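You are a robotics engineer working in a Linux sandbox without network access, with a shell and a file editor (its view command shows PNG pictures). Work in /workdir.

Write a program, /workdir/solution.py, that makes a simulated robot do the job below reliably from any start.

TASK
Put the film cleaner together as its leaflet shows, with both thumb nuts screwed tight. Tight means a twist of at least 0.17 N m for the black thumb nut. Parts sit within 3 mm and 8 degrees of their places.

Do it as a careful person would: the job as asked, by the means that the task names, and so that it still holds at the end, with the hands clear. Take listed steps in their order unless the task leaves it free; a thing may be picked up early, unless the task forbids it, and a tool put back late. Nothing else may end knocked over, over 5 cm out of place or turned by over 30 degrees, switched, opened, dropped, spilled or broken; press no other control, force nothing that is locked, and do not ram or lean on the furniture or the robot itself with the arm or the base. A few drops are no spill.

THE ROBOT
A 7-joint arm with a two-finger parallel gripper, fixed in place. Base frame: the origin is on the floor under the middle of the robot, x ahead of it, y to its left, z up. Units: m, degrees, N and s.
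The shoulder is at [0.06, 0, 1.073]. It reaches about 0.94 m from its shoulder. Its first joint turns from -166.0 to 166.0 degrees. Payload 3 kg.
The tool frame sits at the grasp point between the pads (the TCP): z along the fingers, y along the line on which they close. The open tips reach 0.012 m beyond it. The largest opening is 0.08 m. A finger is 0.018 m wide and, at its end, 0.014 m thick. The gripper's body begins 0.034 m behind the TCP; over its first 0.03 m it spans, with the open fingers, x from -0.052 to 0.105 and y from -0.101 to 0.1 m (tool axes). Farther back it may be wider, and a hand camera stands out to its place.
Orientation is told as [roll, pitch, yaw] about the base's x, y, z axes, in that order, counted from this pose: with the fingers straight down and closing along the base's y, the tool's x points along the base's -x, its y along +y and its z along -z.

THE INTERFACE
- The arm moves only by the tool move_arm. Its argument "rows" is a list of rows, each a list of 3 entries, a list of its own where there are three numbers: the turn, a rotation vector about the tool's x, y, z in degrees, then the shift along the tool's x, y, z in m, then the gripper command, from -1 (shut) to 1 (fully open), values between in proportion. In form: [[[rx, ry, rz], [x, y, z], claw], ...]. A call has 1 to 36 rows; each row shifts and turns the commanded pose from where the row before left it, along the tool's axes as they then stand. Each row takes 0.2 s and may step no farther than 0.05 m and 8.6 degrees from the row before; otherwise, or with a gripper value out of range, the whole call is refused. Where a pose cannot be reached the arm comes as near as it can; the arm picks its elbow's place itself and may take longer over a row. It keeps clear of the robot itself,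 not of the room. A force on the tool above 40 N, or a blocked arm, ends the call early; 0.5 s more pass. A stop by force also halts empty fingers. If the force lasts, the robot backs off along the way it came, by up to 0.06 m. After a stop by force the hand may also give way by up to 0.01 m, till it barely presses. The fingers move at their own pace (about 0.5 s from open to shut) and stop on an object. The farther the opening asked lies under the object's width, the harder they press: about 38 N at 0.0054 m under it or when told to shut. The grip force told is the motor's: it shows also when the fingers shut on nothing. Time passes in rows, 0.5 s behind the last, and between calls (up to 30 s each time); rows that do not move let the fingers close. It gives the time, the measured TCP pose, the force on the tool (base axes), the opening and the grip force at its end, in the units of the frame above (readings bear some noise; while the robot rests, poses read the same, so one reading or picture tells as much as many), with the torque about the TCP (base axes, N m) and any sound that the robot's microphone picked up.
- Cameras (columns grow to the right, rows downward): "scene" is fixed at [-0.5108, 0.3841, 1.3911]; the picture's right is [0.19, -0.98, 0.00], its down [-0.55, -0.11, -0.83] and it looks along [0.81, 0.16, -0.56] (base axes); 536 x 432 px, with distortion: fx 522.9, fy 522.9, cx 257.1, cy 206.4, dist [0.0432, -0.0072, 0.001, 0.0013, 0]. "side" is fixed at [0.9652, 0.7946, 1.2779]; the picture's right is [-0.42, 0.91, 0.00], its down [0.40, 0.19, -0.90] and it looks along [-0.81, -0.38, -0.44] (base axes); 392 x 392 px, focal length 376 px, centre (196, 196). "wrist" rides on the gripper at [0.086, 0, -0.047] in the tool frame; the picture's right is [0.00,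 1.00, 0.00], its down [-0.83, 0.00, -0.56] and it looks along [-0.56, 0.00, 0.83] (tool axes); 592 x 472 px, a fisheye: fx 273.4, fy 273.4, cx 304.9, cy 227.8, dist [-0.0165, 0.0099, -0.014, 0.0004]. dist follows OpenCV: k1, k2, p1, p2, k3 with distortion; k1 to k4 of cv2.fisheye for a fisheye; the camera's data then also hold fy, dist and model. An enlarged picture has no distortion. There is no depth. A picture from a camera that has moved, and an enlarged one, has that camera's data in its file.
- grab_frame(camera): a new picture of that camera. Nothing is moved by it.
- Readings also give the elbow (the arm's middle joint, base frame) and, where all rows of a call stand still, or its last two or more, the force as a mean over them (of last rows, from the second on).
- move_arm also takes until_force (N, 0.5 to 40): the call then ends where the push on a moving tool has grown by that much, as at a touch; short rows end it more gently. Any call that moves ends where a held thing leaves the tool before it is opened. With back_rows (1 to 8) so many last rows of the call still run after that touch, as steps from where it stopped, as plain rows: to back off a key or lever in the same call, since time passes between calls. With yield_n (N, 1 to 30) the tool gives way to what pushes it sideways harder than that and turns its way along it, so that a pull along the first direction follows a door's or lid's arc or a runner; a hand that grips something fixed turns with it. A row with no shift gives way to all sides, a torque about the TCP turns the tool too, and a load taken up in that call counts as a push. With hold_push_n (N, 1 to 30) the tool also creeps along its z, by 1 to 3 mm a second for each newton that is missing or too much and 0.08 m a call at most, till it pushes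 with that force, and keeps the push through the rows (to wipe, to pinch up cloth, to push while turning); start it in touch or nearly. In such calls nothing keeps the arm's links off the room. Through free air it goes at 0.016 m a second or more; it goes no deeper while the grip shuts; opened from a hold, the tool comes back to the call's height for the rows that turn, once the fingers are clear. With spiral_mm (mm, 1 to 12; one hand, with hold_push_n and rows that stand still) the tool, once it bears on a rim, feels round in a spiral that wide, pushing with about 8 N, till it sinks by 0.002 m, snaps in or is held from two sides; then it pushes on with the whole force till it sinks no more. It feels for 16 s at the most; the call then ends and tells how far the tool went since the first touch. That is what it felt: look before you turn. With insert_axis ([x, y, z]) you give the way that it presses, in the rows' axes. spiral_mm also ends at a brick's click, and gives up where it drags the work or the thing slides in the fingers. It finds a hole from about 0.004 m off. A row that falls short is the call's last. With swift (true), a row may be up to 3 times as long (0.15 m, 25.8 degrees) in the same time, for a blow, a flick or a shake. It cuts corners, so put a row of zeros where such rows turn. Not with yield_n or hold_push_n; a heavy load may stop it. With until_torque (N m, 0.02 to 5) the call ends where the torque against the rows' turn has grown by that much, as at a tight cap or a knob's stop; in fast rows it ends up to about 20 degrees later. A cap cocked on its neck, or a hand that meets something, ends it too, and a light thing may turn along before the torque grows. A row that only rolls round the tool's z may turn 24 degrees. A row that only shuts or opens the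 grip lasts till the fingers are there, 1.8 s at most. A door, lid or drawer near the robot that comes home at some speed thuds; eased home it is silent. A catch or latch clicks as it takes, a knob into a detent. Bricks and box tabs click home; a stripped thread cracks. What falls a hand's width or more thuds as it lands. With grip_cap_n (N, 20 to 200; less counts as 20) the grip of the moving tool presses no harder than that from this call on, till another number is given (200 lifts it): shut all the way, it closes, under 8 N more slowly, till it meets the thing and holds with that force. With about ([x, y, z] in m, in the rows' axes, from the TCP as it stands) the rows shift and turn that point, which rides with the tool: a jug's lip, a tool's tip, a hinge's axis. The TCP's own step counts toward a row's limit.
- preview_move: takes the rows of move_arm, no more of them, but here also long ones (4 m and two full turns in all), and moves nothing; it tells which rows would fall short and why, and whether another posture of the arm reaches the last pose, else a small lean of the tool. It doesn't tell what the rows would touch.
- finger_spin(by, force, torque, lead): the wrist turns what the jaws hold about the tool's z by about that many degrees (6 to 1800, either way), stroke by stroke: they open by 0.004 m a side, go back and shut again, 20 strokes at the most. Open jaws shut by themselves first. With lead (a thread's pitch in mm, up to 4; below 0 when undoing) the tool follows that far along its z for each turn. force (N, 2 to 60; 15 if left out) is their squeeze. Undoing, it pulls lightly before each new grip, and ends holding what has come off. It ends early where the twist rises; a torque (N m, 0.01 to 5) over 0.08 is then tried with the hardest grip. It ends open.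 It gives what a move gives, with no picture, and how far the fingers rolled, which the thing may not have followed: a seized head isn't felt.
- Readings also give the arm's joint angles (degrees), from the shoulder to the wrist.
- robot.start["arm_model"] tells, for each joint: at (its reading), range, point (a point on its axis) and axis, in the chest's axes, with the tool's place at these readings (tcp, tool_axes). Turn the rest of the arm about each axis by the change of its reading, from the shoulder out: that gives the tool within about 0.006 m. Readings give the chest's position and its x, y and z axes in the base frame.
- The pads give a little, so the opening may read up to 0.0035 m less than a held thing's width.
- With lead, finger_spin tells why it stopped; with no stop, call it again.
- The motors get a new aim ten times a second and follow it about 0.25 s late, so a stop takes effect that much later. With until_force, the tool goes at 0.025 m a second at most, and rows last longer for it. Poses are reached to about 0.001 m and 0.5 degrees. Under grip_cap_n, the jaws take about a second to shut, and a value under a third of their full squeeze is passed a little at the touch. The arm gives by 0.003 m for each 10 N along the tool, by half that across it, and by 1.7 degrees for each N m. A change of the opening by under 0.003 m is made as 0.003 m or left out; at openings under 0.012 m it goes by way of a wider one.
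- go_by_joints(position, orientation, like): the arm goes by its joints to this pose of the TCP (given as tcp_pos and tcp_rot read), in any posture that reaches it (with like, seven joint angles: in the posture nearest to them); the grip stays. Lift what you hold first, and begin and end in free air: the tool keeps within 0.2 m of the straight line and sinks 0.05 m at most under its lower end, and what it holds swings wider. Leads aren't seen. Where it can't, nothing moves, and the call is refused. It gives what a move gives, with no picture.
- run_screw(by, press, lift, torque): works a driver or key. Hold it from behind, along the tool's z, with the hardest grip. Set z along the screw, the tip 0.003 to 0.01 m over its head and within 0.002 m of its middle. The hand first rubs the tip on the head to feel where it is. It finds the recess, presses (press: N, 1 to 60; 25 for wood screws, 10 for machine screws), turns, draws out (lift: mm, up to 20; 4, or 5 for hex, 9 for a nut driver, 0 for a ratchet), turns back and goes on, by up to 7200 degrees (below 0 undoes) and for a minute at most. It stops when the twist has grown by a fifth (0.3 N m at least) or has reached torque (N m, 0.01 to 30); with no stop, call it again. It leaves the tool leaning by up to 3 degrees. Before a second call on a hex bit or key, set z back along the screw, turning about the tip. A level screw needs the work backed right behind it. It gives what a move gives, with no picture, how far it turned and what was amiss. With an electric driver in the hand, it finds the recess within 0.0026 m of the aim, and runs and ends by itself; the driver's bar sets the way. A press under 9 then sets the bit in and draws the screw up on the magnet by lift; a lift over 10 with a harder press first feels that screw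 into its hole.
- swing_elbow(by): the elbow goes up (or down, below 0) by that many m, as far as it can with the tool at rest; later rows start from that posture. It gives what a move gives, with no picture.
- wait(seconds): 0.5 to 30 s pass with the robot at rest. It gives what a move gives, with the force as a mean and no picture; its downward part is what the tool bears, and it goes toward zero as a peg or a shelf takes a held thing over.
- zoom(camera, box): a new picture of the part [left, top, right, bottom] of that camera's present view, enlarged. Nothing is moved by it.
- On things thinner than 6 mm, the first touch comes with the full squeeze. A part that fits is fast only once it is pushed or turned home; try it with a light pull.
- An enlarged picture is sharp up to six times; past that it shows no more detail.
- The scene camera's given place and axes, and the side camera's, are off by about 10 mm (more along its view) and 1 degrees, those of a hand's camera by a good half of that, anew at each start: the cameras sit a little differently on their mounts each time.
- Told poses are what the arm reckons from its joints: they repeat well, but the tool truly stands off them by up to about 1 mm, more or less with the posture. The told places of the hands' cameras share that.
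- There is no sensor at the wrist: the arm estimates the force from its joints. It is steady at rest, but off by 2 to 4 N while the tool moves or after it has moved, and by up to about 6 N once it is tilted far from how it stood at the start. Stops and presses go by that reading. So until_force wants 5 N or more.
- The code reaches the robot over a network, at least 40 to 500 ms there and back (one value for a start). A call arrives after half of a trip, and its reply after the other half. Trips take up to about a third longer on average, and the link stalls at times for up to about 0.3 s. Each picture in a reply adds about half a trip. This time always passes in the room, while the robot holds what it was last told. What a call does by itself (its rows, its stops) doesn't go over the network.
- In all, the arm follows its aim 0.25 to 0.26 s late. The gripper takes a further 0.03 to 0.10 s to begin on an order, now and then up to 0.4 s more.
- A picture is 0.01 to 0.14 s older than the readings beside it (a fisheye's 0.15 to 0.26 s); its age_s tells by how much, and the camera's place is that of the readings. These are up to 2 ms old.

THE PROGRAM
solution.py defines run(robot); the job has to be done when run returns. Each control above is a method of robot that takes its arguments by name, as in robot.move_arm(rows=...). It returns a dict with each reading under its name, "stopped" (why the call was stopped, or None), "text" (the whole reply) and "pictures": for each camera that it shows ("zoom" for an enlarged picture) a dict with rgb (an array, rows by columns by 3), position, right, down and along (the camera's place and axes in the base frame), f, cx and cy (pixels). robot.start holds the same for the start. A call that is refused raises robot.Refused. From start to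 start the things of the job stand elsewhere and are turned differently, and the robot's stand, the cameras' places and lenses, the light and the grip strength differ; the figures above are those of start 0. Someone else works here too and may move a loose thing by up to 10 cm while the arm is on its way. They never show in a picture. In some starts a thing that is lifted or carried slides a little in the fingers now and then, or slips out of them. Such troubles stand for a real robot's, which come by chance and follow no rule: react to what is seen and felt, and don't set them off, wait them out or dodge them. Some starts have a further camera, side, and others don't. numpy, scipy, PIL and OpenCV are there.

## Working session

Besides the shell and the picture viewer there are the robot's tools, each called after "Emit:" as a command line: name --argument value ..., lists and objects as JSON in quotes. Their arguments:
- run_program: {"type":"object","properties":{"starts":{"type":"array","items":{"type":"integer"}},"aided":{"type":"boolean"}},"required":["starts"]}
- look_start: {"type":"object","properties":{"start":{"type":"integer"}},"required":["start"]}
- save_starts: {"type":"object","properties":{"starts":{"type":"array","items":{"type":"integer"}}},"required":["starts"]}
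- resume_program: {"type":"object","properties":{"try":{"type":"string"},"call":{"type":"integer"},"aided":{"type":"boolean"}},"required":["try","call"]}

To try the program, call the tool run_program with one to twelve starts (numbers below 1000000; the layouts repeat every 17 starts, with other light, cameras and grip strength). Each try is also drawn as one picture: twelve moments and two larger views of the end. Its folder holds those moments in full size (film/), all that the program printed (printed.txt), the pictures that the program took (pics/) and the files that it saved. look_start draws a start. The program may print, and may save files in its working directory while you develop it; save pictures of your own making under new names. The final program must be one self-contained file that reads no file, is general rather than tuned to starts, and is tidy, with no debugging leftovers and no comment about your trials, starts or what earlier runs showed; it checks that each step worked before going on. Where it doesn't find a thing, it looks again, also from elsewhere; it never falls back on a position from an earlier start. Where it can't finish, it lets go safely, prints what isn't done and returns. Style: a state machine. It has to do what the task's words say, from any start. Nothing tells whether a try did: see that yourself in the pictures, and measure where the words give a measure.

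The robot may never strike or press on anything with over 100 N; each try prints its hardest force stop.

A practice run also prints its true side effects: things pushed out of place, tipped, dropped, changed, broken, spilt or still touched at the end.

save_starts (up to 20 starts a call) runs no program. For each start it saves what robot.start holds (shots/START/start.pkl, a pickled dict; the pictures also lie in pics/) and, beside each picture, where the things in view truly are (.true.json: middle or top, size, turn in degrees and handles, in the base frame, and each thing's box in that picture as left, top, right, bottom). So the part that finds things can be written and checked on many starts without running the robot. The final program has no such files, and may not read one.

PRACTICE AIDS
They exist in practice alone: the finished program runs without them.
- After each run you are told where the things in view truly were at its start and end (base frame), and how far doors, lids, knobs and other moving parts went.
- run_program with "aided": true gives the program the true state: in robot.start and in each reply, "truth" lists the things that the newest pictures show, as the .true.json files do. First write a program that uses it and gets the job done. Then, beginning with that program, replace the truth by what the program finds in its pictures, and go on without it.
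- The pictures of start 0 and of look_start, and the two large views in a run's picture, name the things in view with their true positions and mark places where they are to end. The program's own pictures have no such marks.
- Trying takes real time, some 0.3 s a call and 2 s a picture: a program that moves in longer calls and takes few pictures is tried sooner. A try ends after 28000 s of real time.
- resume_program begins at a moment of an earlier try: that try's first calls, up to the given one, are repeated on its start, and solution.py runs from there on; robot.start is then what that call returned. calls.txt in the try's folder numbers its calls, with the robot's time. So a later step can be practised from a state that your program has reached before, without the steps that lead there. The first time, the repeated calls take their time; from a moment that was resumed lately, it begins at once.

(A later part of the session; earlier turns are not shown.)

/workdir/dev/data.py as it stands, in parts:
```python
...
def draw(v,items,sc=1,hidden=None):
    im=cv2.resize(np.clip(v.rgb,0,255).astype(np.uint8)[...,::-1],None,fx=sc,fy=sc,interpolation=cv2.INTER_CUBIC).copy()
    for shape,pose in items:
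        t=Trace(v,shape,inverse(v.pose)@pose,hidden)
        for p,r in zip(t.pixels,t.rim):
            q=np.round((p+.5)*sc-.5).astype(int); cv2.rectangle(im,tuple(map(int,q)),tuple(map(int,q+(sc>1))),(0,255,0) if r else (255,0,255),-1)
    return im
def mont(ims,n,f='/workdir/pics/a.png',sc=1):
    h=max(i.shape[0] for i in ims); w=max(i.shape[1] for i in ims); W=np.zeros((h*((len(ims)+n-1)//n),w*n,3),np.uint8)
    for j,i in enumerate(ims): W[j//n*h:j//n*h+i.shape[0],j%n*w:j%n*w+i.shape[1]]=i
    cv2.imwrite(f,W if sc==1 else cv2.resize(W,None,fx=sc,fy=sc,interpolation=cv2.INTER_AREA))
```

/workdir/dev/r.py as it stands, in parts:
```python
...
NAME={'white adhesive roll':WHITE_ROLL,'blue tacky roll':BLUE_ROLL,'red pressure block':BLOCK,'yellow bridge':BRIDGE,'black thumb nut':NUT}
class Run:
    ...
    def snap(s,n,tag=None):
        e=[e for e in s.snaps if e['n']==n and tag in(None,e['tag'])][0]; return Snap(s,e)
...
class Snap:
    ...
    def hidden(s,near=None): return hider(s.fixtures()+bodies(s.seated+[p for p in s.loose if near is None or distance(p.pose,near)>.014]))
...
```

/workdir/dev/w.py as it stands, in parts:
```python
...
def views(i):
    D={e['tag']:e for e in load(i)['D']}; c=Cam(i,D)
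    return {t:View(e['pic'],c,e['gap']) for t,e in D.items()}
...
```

View /workdir/runs/016_start1/film.png

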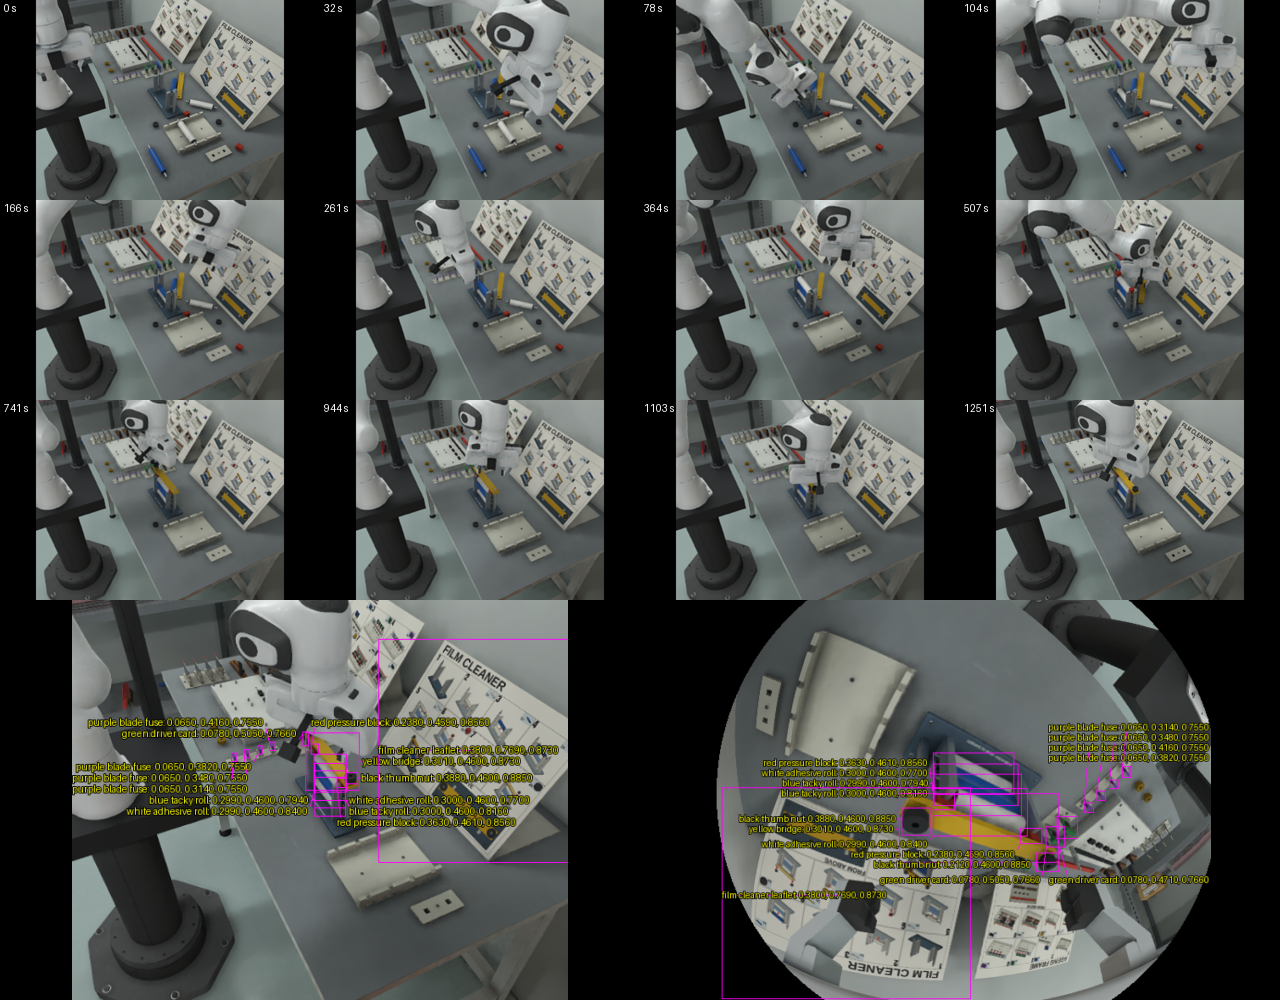

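```bash
cd /workdir; cat > dev/l.sh <<'EOF'
#!/bin/bash
# compact log: l.sh RUNDIR [pattern]
sed -e 's/the force on the tool changed by as much as was asked.*tool got/TOUCH/; s/; the commanded pose is now the measured one//; s/np.float64//g; s/{.by.*lead.: 1.0}//; s/the twist at the wrist rose to the torque asked for/TWIST/; s/ None//g; s/  */ /g' $1/log.txt | grep -v '\] [A-Z_]* [0-9]$' | grep -E "${2:-.}" | cut -c1-${3:-170}
EOF
chmod +x dev/l.sh; dev/l.sh runs/016_start7 'calib|task|held|>|!!|lowered|seat ' | grep -v ' 127[0-9]\]'
```

```text
[ 20 24] calib 0.88 [150.7 510.4 739.8] 0.02 mount [ 3.4 -3.6 13.2] rot [-0.4 0.3 0.1] shoulder [ -90.7 -510.4 333.2] 1.6s
[ 29 38] task white seats=True cost 0.8 play 16 w 26 hold [12.0 0.0 2.7] tool [ 197.0 -195.9 16.5] z[ 0.4 0.9 -100.0] cam 21 5.3s
[ 38 59] held 0.76/0.76 n1 moved [ 0.5 -0.3 0.6] rot [-0.0 -0.3 -0.0] gap 0.0252 ERR [1.5 1.3 0.6] dyaw -0.1 ttilt 107
[ 41 67] held 0.66/0.66 n1 moved [ 0.1 -0.1 -0.3] rot [ 0.0 0.0 -0.1] gap 0.0252 ERR [1.6 1.4 0.0] dyaw 0.3 ttilt 137
[ 44 74] lowered, 0.3 above; err [0.3 0.1 0.3] [ 0.2 -0.0 -0.3] F [ 1.4 -1.3 0.5] [12.2 1.5 38.0] z[ 0.4 -50.0 -86.6] cam 0
[ 53 91] seat white 0.65 off [ 0.7 -0.3 -0.1] askew 0.1 ERR [1.1 0.3 0.6] dyaw -0.0 ttilt 135
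[ 62 103] task blue seats=True cost 0.9 play 16 w 22 hold [12.0 0.0 2.7] tool [291.7 121.8 14.2] z[ 2.9 0.1 -100.0] cam 3 5.2s
[ 71 122] held 0.40/0.40 n19 moved [-0.4 -0.8 0.1] rot [-0.0 -0.2 -0.2] gap 0.0204 ERR [0.2 0.6 0.3] dyaw -0.1 ttilt 6
[ 74 131] held 0.49/0.65 n19 moved [-0.2 0.1 1.4] rot [0.0 2.3 0.1] gap 0.0204 ERR [0.4 1.2 0.3] dyaw 0.2 ttilt 19
[ 77 138] lowered, 0.7 above; err [0.3 0.3 0.7] [-0.1 0.3 -0.1] F [-1.1 -0.9 -0.1] [13.4 -2.3 62.8] z[ -3.6 42.2 -90.6] cam 1
[ 86 154] seat blue 0.95 off [1.4 0.3 0.1] askew 0.6 ERR [1.1 0.7 0.3] dyaw -0.3 ttilt 17
[ 95 173] task blue seats=True cost 3.9 play 5 w 22 hold [12.0 -2.0 8.0] tool [300.7 179.9 19.0] z[ -1.8 24.1 -97.0] cam 7 2.5s
[101 187] > move_arm {'until_force': 9} stopped in row 10: TOUCH F [0.0, -1.1, -0.8] gap 0.0265 tcp [304.0 177.9 26.9]
[101 187] !! Setback('the hand met something on its way to the blue roll')
[112 205] task blue seats=True cost 2.0 play 16 w 22 hold [43.0 -0.2 2.7] tool [331.7 184.6 16.0] z[ 2.4 8.9 -99.6] cam 6 3.0s
[121 224] held 0.07/0.35 n19 moved [ 2.0 -1.1 5.3] rot [ 0.0 -0.3 0.6] gap 0.0207 ERR [-0.0 0.7 0.5] dyaw -0.2 ttilt 6
[123 230] > move_arm {} stopped in row 5: the held thing left the tool F [1.5, -2.6, -0.3] gap 0.0 tcp [329.9 182.1 176.9]
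[123 230] !! Setback('the arm stopped: stopped in row 5: the held thing left the tool')
[129 243] seat blue 0.01 off [-0.8 -0.7 0.9] askew 0.9 ERR [-1.0 -0.2 23.7] dyaw -0.5 ttilt 17
[138 257] task blue seats=True cost 1.6 play 16 w 22 hold [-12.3 -0.5 5.7] tool [332.7 186.5 17.2] z[ 9.0 9.2 -99.2] cam 5 2.3s
[147 274] held 0.58/0.58 n19 moved [ 0.6 -0.6 0.2] rot [-0.1 -1.0 0.5] gap 0.0207 ERR [ 0.4 0.9 -0.5] dyaw 0.5 ttilt 30
[150 282] held 0.64/0.64 n1 moved [-0.5 -0.3 -0.0] rot [ 0.0 -0.2 -0.1] gap 0.0207 ERR [ 1.0 0.2 -1.0] dyaw 0.5 ttilt 35
[153 288] lowered, -0.3 above; err [ 0.1 0.1 -0.3] [-0.1 -0.2 -0.1] F [ 0.8 -0.8 1.4] [-12.1 -0.8 85.9] z[ 12.4 0.1 -99.2] cam 0
[162 306] seat blue 0.63 off [ 1.0 -0.2 -0.6] askew 0.1 ERR [ 1.2 0.9 -0.1] dyaw 0.0 ttilt 39
[171 323] task white seats=True cost 0.7 play 16 w 26 hold [-21.0 0.2 2.7] tool [-132.3 125.1 18.6] z[ -8.2 -3.2 -99.6] cam -75 1.9s
[180 338] held 0.81/0.81 n1 moved [ 0.4 -1.3 0.5] rot [-0.0 -1.1 -0.5] gap 0.0252 ERR [ 1.7 -0.5 0.9] dyaw 0.3 ttilt 5
[182 342] > move_arm {} stopped in row 5: the held thing left the tool F [1.5, -1.5, 0.3] gap 0.0 tcp [-133.4 124.3 149.9]
[182 342] !! Setback('the arm stopped: stopped in row 5: the held thing left the tool')
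[189 360] seat white 0.00 off [ 1.5 -0.2 9.0] askew 0.4 ERR [ 2.1 1.0 80.4] dyaw 0.3 ttilt 135
[198 373] task white seats=True cost 0.9 play 16 w 26 hold [ 0.0 -0.2 2.7] tool [-137.6 129.6 21.3] z[ -5.0 -12.0 -99.2] cam -72 1.5s
[207 391] held 0.54/0.77 n19 moved [-2.5 -1.5 1.3] rot [ 0.0 -3.6 -0.0] gap 0.0252 ERR [1.4 0.2 0.8] dyaw -0.0 ttilt 18
[210 398] held 0.57/0.58 n19 moved [0.9 0.7 0.3] rot [ 0.0 -0.1 -0.0] gap 0.0252 ERR [1.9 1.1 0.8] dyaw 0.1 ttilt 23
[213 404] lowered, -0.1 above; err [ 1.4 -0.3 -0.1] [ 0.0 -0.3 -0.0] F [0.6 3.4 1.4] [ 1.9 -0.8 105.1] z[ 6.4 -0.0 -99.8] cam -0
[222 420] seat white 0.82 off [ 1.2 0.7 -0.8] askew 0.3 ERR [1.1 0.7 0.2] dyaw -0.2 ttilt 18
[239 463] task red seats=True cost 0.1 play 16 w 22 hold [ 0.0 0.0 12.7] tool [-20.0 147.3 25.6] z[ 1.1 -0.2 -100.0] cam -142 0.4s
[248 477] held 0.75/0.75 n19 moved [-1.0 -0.3 -1.9] rot [-0.2 0.1 0.0] gap 0.0214 ERR [1.9 0.7 0.3] dyaw -0.0 ttilt 0
[251 486] held 0.62/0.62 n1 moved [ 0.8 -0.5 0.4] rot [-0.0 -0.5 -0.1] gap 0.0214 ERR [-1.0 1.0 -0.4] dyaw 0.0 ttilt 0
[254 491] lowered, 1.3 above; err [ 0.0 -0.3 1.3] [ 0.2 -0.1 -0.3] F [-2.0 2.5 3.3] [-61.3 -0.6 127.9] z[ 0.7 0.4 -100.0] cam -0
[263 505] seat red 0.78 off [ 0.5 -0.9 -0.7] askew 3.2 ERR [0.9 0.6 0.2] dyaw 0.3 ttilt 4
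[276 531] task red seats=True cost 0.1 play 16 w 22 hold [ 0.0 0.0 12.7] tool [ 273.5 -117.5 25.5] z[ 0.1 -0.6 -100.0] cam 168 0.2s
[285 545] held 0.75/0.75 n1 moved [0.6 0.2 0.2] rot [ 0.4 -0.1 -0.2] gap 0.0214 ERR [ 2.5 -0.2 -0.8] dyaw -0.9 ttilt 1
[289 556] held 0.55/0.69 n19 moved [ 2.9 -0.9 -0.9] rot [ 0.1 1.6 -0.3] gap 0.0214 ERR [1.2 0.3 0.1] dyaw -0.4 ttilt 0
[291 558] held 0.70/0.70 n1 moved [-0.0 -0.0 -0.2] rot [ 0.0 -0.1 0.1] gap 0.0214 ERR [1.3 1.1 1.1] dyaw 0.1 ttilt 1
[294 563] lowered, 0.1 above; err [0.6 0.5 0.1] [-0.2 0.1 -0.0] F [-1.4 -1.6 2.5] [ 59.1 -0.6 128.8] z[ -2.4 -0.8 -100.0] cam -0
[304 585] seat red 0.71 off [ 0.6 1.0 -0.6] askew 2.5 ERR [1.4 0.6 0.5] dyaw 0.4 ttilt 5
[313 601] task yellow seats=True cost 1.1 play 16 w 26 hold [-50.0 0.0 8.7] tool [ 114.0 -100.7 12.9] z[ -0.9 0.3 -100.0] cam -95 0.7s
[322 615] held 0.85/0.85 n1 moved [-0.1 -0.3 0.1] rot [-0.1 -0.3 -0.8] gap 0.0258 ERR [0.6 0.0 0.3] dyaw -0.2 ttilt 0
[325 623] held 0.78/0.78 n1 moved [ 1.0 -0.1 0.1] rot [-0.1 0.2 0.3] gap 0.0255 ERR [1.3 0.9 0.7] dyaw 0.5 ttilt 1
[327 626] > move_arm {'until_force': 12} stopped in row 4: TOUCH F [0.6, -2.1, -0.8] gap 0.0255 tcp [ 51.6 -0.5 160.2]
[327 626] lowered, 17.6 above; err [ 2.1 0.3 17.6] [-0.3 0.3 0.1] F [ 0.6 -2.1 -0.8] [ 49.5 -0.8 142.6] z[ 0.0 0.3 -100.0] cam -1
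[330 629] held 0.79/0.79 n1 moved [-0.0 0.5 -0.6] rot [ 0.3 -0.6 0.1] gap 0.0255 ERR [0.9 0.3 0.6] dyaw -0.2 ttilt 0
[333 633] lowered, 0.6 above; err [-0.0 -0.2 0.6] [-0.0 -0.6 -0.3] F [ 1.5 -2.2 0.8] [ 49.4 -0.4 142.5] z[ 1.0 -0.2 -100.0] cam -0
[342 648] seat yellow 0.96 off [ 0.8 -0.5 0.2] askew 0.3 ERR [ 0.8 -0.3 1.2] dyaw 0.0 ttilt 0
[359 683] task black seats=True cost 0.0 play 16 w 23 hold [0.0 0.0 8.7] tool [337.3 -61.8 16.7] z[ 0.2 0.5 -100.0] cam -170 0.8s
[368 695] held 0.48/0.57 n19 moved [ 1.9 0.2 -2.2] rot [-0.4 1.1 0.1] gap 0.0235 ERR [-2.4 -0.4 1.1] dyaw 0.5 ttilt 1
[371 703] held 0.70/0.70 n1 moved [-0.1 -1.4 0.6] rot [-0.3 -0.4 0.0] gap 0.0235 ERR [ 1.8 -0.1 1.1] dyaw 1.2 ttilt 2
[374 708] > move_arm {'until_force': 5} stopped in row 4: TOUCH F [1.6, -1.8, 0.6] gap 0.0235 tcp [-89.8 -0.6 163.1]
[374 708] lowered, 5.5 above; err [-0.1 -1.2 5.5] [ 0.0 -0.2 -0.0] F [ 1.6 -1.8 0.6] [-89.7 0.6 157.6] z[ -0.0 1.7 -100.0] cam -45
[375 713] > move_arm {'hold_push_n': 6, 'spiral_mm': 2} stopped in row 6: it sank and bears again, or is held from two sides F [0.5, -0.9, -0.6] gap 0.0235 tcp [-87.7 -1.
[382 753] > finger_spin 360.0 F [1.9, -1.0, -1.2] gap 0.035 tcp [-87.6 -0.4 155.5]
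[383 779] > finger_spin 360.0 F [0.5, -1.2, 2.3] gap 0.035 tcp [-88.4 -0.4 154.3]
[384 805] > finger_spin 360.0 F [2.8, -1.9, 0.2] gap 0.035 tcp [-88.6 -0.3 153.4]
[385 831] > finger_spin 360.0 F [1.7, -0.6, -0.3] gap 0.035 tcp [-88.7 -0.4 152.5]
[386 857] > finger_spin 360.0 F [1.3, -1.3, -0.2] gap 0.035 tcp [-89.0 -0.3 151.5]
[395 876] seat black 0.51 off [-0.5 -0.1 0.6] askew 1.7 ERR [0.6 0.4 0.9] dyaw -8.1 ttilt 0
[399 896] > finger_spin TWIST 125.0 F [1.8, -1.9, -0.1] gap 0.035 tcp [-88.6 -0.6 154.0]
[400 921] > finger_spin TWIST 135.0 F [1.8, -0.1, -0.3] gap 0.0347 tcp [-88.7 -0.5 153.5]
[408 934] seat black 0.53 off [-0.4 -0.1 0.2] askew 1.1 ERR [0.6 0.3 0.6] dyaw -8.1 ttilt 0
[421 963] task black seats=True cost 1.0 play 16 w 23 hold [0.0 0.0 8.7] tool [191.0 -84.7 16.9] z[ 0.7 -0.1 -100.0] cam -66 0.4s
[430 975] held 0.50/0.50 n19 moved [ 0.2 -1.3 0.0] rot [-0.3 -0.3 0.1] gap 0.0218 ERR [ 1.0 0.6 -0.2] dyaw 8.3 ttilt 0
[433 981] held 0.75/0.75 n1 moved [ 0.3 0.1 -0.1] rot [ 0.0 -0.1 0.1] gap 0.0218 ERR [1.8 0.9 0.1] dyaw 8.4 ttilt 1
[436 986] > move_arm {'until_force': 5} stopped in row 4: TOUCH F [1.3, -1.6, -0.2] gap 0.0218 tcp [ 87.3 -0.2 160.2]
[436 986] lowered, 1.2 above; err [ 0.1 -0.3 1.2] [-0.0 0.1 -0.4] F [ 1.3 -1.6 -0.2] [ 87.2 0.1 159.0] z[ 0.7 -0.5 -100.0] cam -75
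[437 990] > move_arm {'hold_push_n': 6, 'spiral_mm': 2} stopped in row 6: it sank and bears again, or is held from two sides F [0.7, -2.1, 1.1] gap 0.0218 tcp [ 87.3 -0.2
[444 1038] > finger_spin 360.0 F [1.4, -2.1, -0.1] gap 0.035 tcp [ 87.4 -0.6 156.1]
[445 1064] > finger_spin 360.0 F [1.7, -0.7, -0.3] gap 0.035 tcp [ 86.7 -0.3 155.2]
[446 1091] > finger_spin 360.0 F [2.1, -0.8, -0.3] gap 0.035 tcp [ 87.8 -0.6 155.1]
[447 1118] > finger_spin 360.0 F [1.3, 0.0, 0.4] gap 0.0347 tcp [ 87.6 -0.5 154.6]
[448 1137] > finger_spin 360.0 F [2.4, -1.4, 0.4] gap 0.0347 tcp [ 87.4 -0.6 153.6]
[449 1160] > finger_spin TWIST 101.0 F [1.5, 0.4, -1.4] gap 0.035 tcp [ 87.4 -1.2 153.3]
[450 1196] > finger_spin 360.0 F [1.8, -0.5, -1.9] gap 0.0343 tcp [ 87.5 -1.0 152.6]
[451 1248] > finger_spin TWIST 286.0 F [1.5, -1.3, 0.5] gap 0.0371 tcp [ 87.3 -0.4 153.1]
[459 1259] seat black 0.84 off [-0.2 0.2 -0.5] askew 0.6 ERR [0.7 0.3 0.5] dyaw 4.2 ttilt 0
```

```bash
cd /workdir; cat > /tmp/a.py <<'EOF'
exec(open('/workdir/dev/r.py').read())
R=Run('016_start1'); ims=[]
for n in (71,114,117,188,323,373):
    s=R.snap(n,'held'); v=s.views[0]; k=s.parts[0].kind
    ims+=[draw(v,[(k.shape,s.parts[0].pose)],1,s.hidden())]
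mont(ims,3,sc=.85)
EOF
python3 /tmp/a.py
```

```text
(no output)
```

View /workdir/pics/a.png

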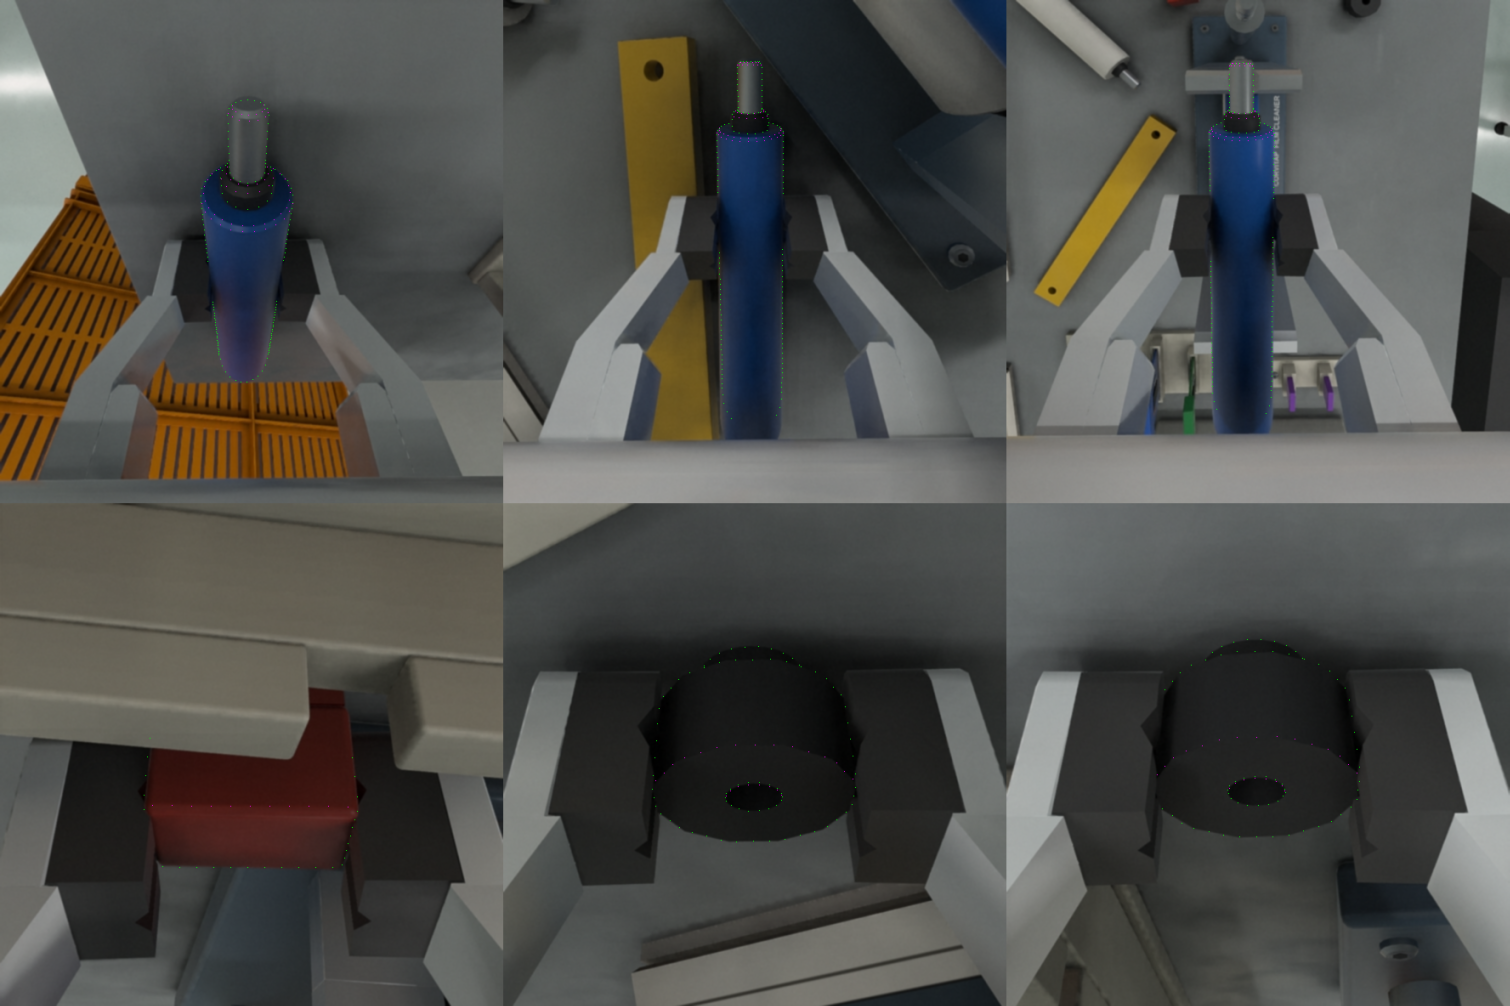

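```bash
cd /workdir; cat > /tmp/a.py <<'EOF'
exec(open('/workdir/dev/r.py').read())
R=Run('016_start1'); ims=[]
for n in (114,117):
    s=R.snap(n,'held'); v=s.views[0]; k=s.parts[0].kind
    t=min([t for t in s.truth if NAME.get(t['name']) is k],key=lambda t:np.linalg.norm(t['centre']-s.guess[:3,3]))
    G=s.guess.copy()
    if n==117: G[:3,3]=t['centre']
    for P in (G,s.parts[0].pose):
        ims+=[draw(v,[(k.shape,P)],3,s.hidden())[150:1000,700:1050]]
mont(ims,4,sc=1)
EOF
python3 /tmp/a.py
```

```text
(no output)
```

View /workdir/pics/a.png

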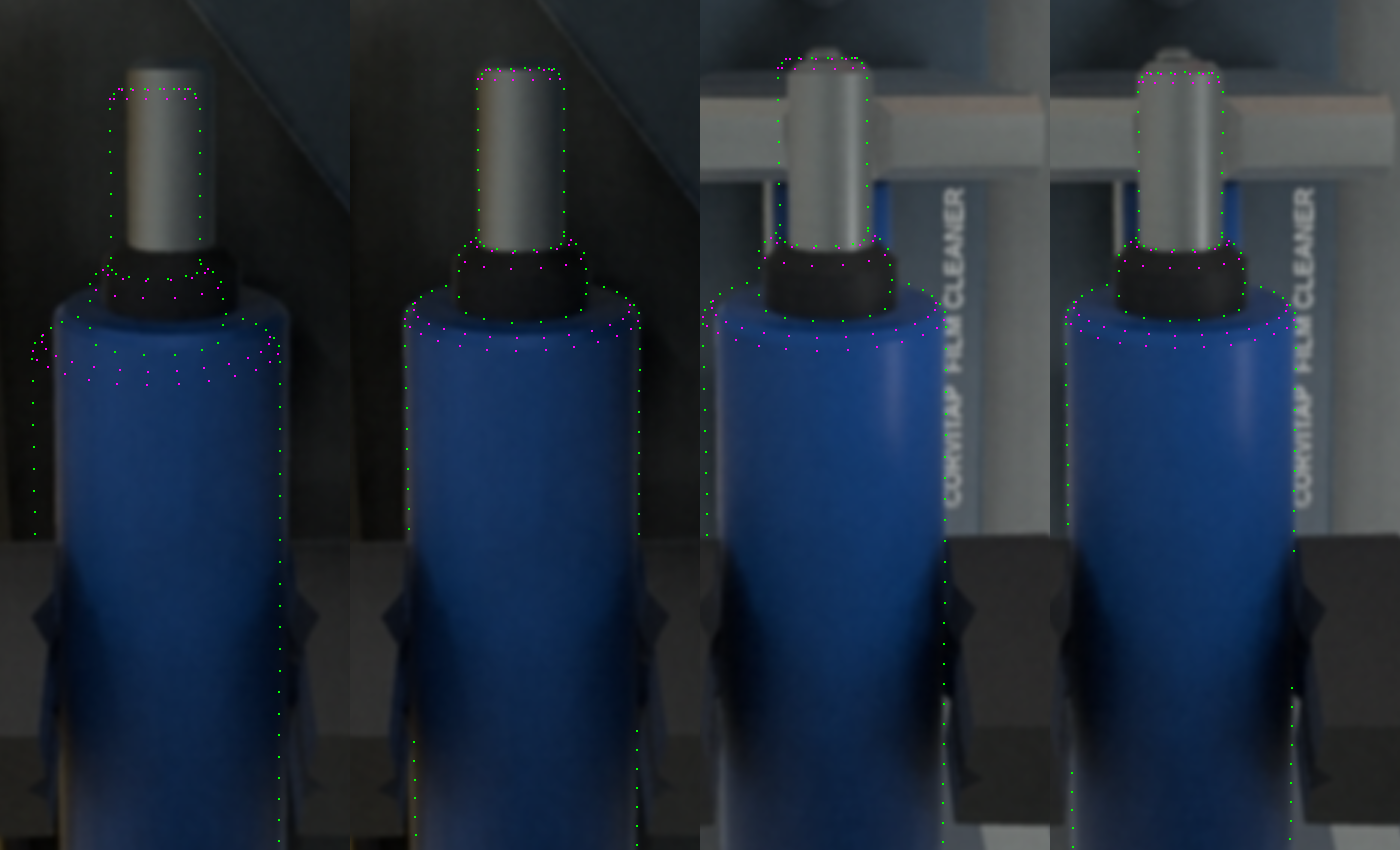

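```bash
cd /workdir; cp solution.py dev/wrapper.py; cat > solution.py <<'EOF'
import numpy as np
def run(robot):
    def nut():
        r=robot.grab_frame(camera='wrist')
        t=[t for t in r['truth'] if 'nut' in t['name']]
        t=min(t,key=lambda t:np.linalg.norm(np.array(t['centre'])-P)); return f"nut z {t['centre'][2]} yaw {t['yaw']}"
    P=np.array(robot.start['tcp_pos'])
    print(nut(), robot.start['torque'])
    for tq in (0.06,0.1,0.14,0.18,0.22,0.26,0.3):
        r=robot.finger_spin(by=200,force=20,torque=tq,lead=1.0)
        print(tq,r['stopped'],r.get('fingers rolled'),r['torque'],r['tcp_pos'][2],r['joint angles'][6],nut())
    print(r['text'])
    Z=[0,0,0]
    r=robot.move_arm(rows=[[[0,0,-8],Z,-0.1]]*8); print('open',r['torque'])
    r=robot.move_arm(rows=[[[0,0,2],Z,-0.1]]*3); print('open fwd',r['torque'])
    r=robot.move_arm(rows=[[Z,Z,-1]]*3); print('shut',r['torque'],r['finger_gap'],r['grip_force'])
    for i in range(16):
        r=robot.move_arm(rows=[[[0,0,1.5],Z,-1]]*2); print(i,r['torque'][2],r['finger_gap'],r['tcp_rot'][2],nut() if i%3==0 else '')
    r=robot.move_arm(rows=[[Z,Z,-0.1]]*3); print('open',r['torque'],nut())
EOF
```

```text
(no output)
```

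Emit:
resume_program --try "016_start7" --call 448 --aided true

```text
start 7: the program ran to its end; ended at 1259 s after 42 calls; force stops 0; side effects: none; picture: runs/017_start7/film.png
truly, at the start (base frame, m): white adhesive roll middle [0.336, 0.31, 0.753], turned 21.0 degrees; blue tacky roll middle [0.439, 0.69, 0.751], turned 7.0 degrees; blue tacky roll middle [0.43, 0.631, 0.751], turned 4.0 degrees; white adhesive roll middle [0.023, 0.614, 0.753], turned -76.0 degrees; red pressure block middle [0.13, 0.657, 0.752], turned 39.0 degrees; red pressure block middle [0.423, 0.393, 0.752], turned 168.0 degrees; yellow bridge middle [0.269, 0.459, 0.744], turned 85.0 degrees; black thumb nut middle [0.487, 0.448, 0.747], turned -36.0 degrees; black thumb nut middle [0.341, 0.425, 0.747], turned 178.0 degrees
truly, at the end (base frame, m): white adhesive roll middle [0.15, 0.51, 0.77], turned 0.0 degrees; blue tacky roll middle [0.151, 0.51, 0.816], turned 0.0 degrees; blue tacky roll middle [0.151, 0.51, 0.794], turned 0.0 degrees; white adhesive roll middle [0.151, 0.51, 0.84], turned 0.0 degrees; red pressure block middle [0.088, 0.509, 0.856], turned -180.0 degrees; red pressure block middle [0.212, 0.511, 0.856], turned 0.0 degrees; yellow bridge middle [0.15, 0.51, 0.873], turned 180.0 degrees; black thumb nut middle [0.062, 0.51, 0.885], turned 86.0 degrees; black thumb nut middle [0.238, 0.51, 0.885], turned 152.0 degrees; film cleaner leaflet middle [0.23, 0.82, 0.873], turned 0.0 degrees; green driver card middle [-0.072, 0.521, 0.766], turned 0.0 degrees; green driver card middle [-0.072, 0.555, 0.766], turned 0.0 degrees; blue pattern card middle [-0.072, 0.589, 0.766], turned 0.0 degrees; green driver card middle [-0.072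, 0.623, 0.766], turned 0.0 degrees; purple blade fuse middle [-0.085, 0.466, 0.755], turned 0.0 degrees; purple blade fuse middle [-0.085, 0.432, 0.755], turned 0.0 degrees
nut z 0.885 yaw -99.0 [-0.04, 0.35, -0.15]
0.06 the twist at the wrist rose to the torque asked for 72.0 [-0.23, 0.1, -0.13] 0.8933 5.9 nut z 0.885 yaw -174.0
0.1 the twist at the wrist rose to the torque asked for 2.0 [0.0, 0.03, -0.14] 0.8932 14.0 nut z 0.885 yaw 177.0
0.14 the twist at the wrist rose to the torque asked for 8.0 [0.0, 0.27, -0.13] 0.8932 22.8 nut z 0.885 yaw 170.0
0.18 the twist at the wrist rose to the torque asked for 2.0 [-0.02, 0.08, -0.1] 0.8932 24.1 nut z 0.885 yaw 168.0
0.22 the twist at the wrist rose to the torque asked for 1.0 [-0.04, 0.06, 0.0] 0.8931 32.6 nut z 0.885 yaw 159.0
0.26 the twist at the wrist rose to the torque asked for 2.0 [0.06, 0.31, -0.01] 0.8931 34.7 nut z 0.885 yaw 157.0
0.3 None 200.0 [-0.17, 0.14, -0.1] 0.8928 54.0 nut z 0.885 yaw 155.0
t: 1232.7
tcp_pos: [0.2384, 0.5103, 0.8928]
tcp_rot: [-0.1, -0.5, 24.6]
wrist_force: [1.5, -0.5, -0.9]
mean force: [1.45, -0.44, -0.93]
torque: [-0.17, 0.14, -0.1]
finger_gap: 0.0343
grip_force: 0.0
joint angles: [46.7, 15.5, 23.8, 129.2, -11.1, 36.9, 54.0]
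elbow: [0.143, 0.137, 1.3569]
chest position: [0.0001, -0.0, 1.073]
chest axes: [[1.0, 0.0, 0.0], [0.0, 1.0, 0.0], [0.0, 0.0, 1.0]]
fingers rolled: 200.0
strokes: 2
open [0.02, 0.04, -0.14]
open fwd [-0.06, 0.11, -0.1]
shut [-0.01, 0.19, 0.1] 0.0221 24.7
0 0.11 0.0224 80.5 nut z 0.885 yaw 155.0
1 0.22 0.0228 77.2 
2 0.27 0.0228 74.1 
3 0.16 0.0231 71.3 nut z 0.885 yaw 154.0
4 0.1 0.0231 68.2 
5 0.05 0.0235 65.2 
6 -0.05 0.0235 62.1 nut z 0.885 yaw 154.0
7 -0.05 0.0231 59.1 
8 0.03 0.0231 55.9 
9 -0.13 0.0228 53.0 nut z 0.885 yaw 153.0
10 -0.12 0.0224 49.7 
11 -0.14 0.0221 46.9 
12 -0.22 0.0218 43.7 nut z 0.885 yaw 154.0
13 0.06 0.0218 41.3 
14 0.24 0.0218 38.6 
15 0.25 0.0221 35.4 nut z 0.885 yaw 153.0
open [0.05, 0.14, -0.07] nut z 0.885 yaw 152.0
```

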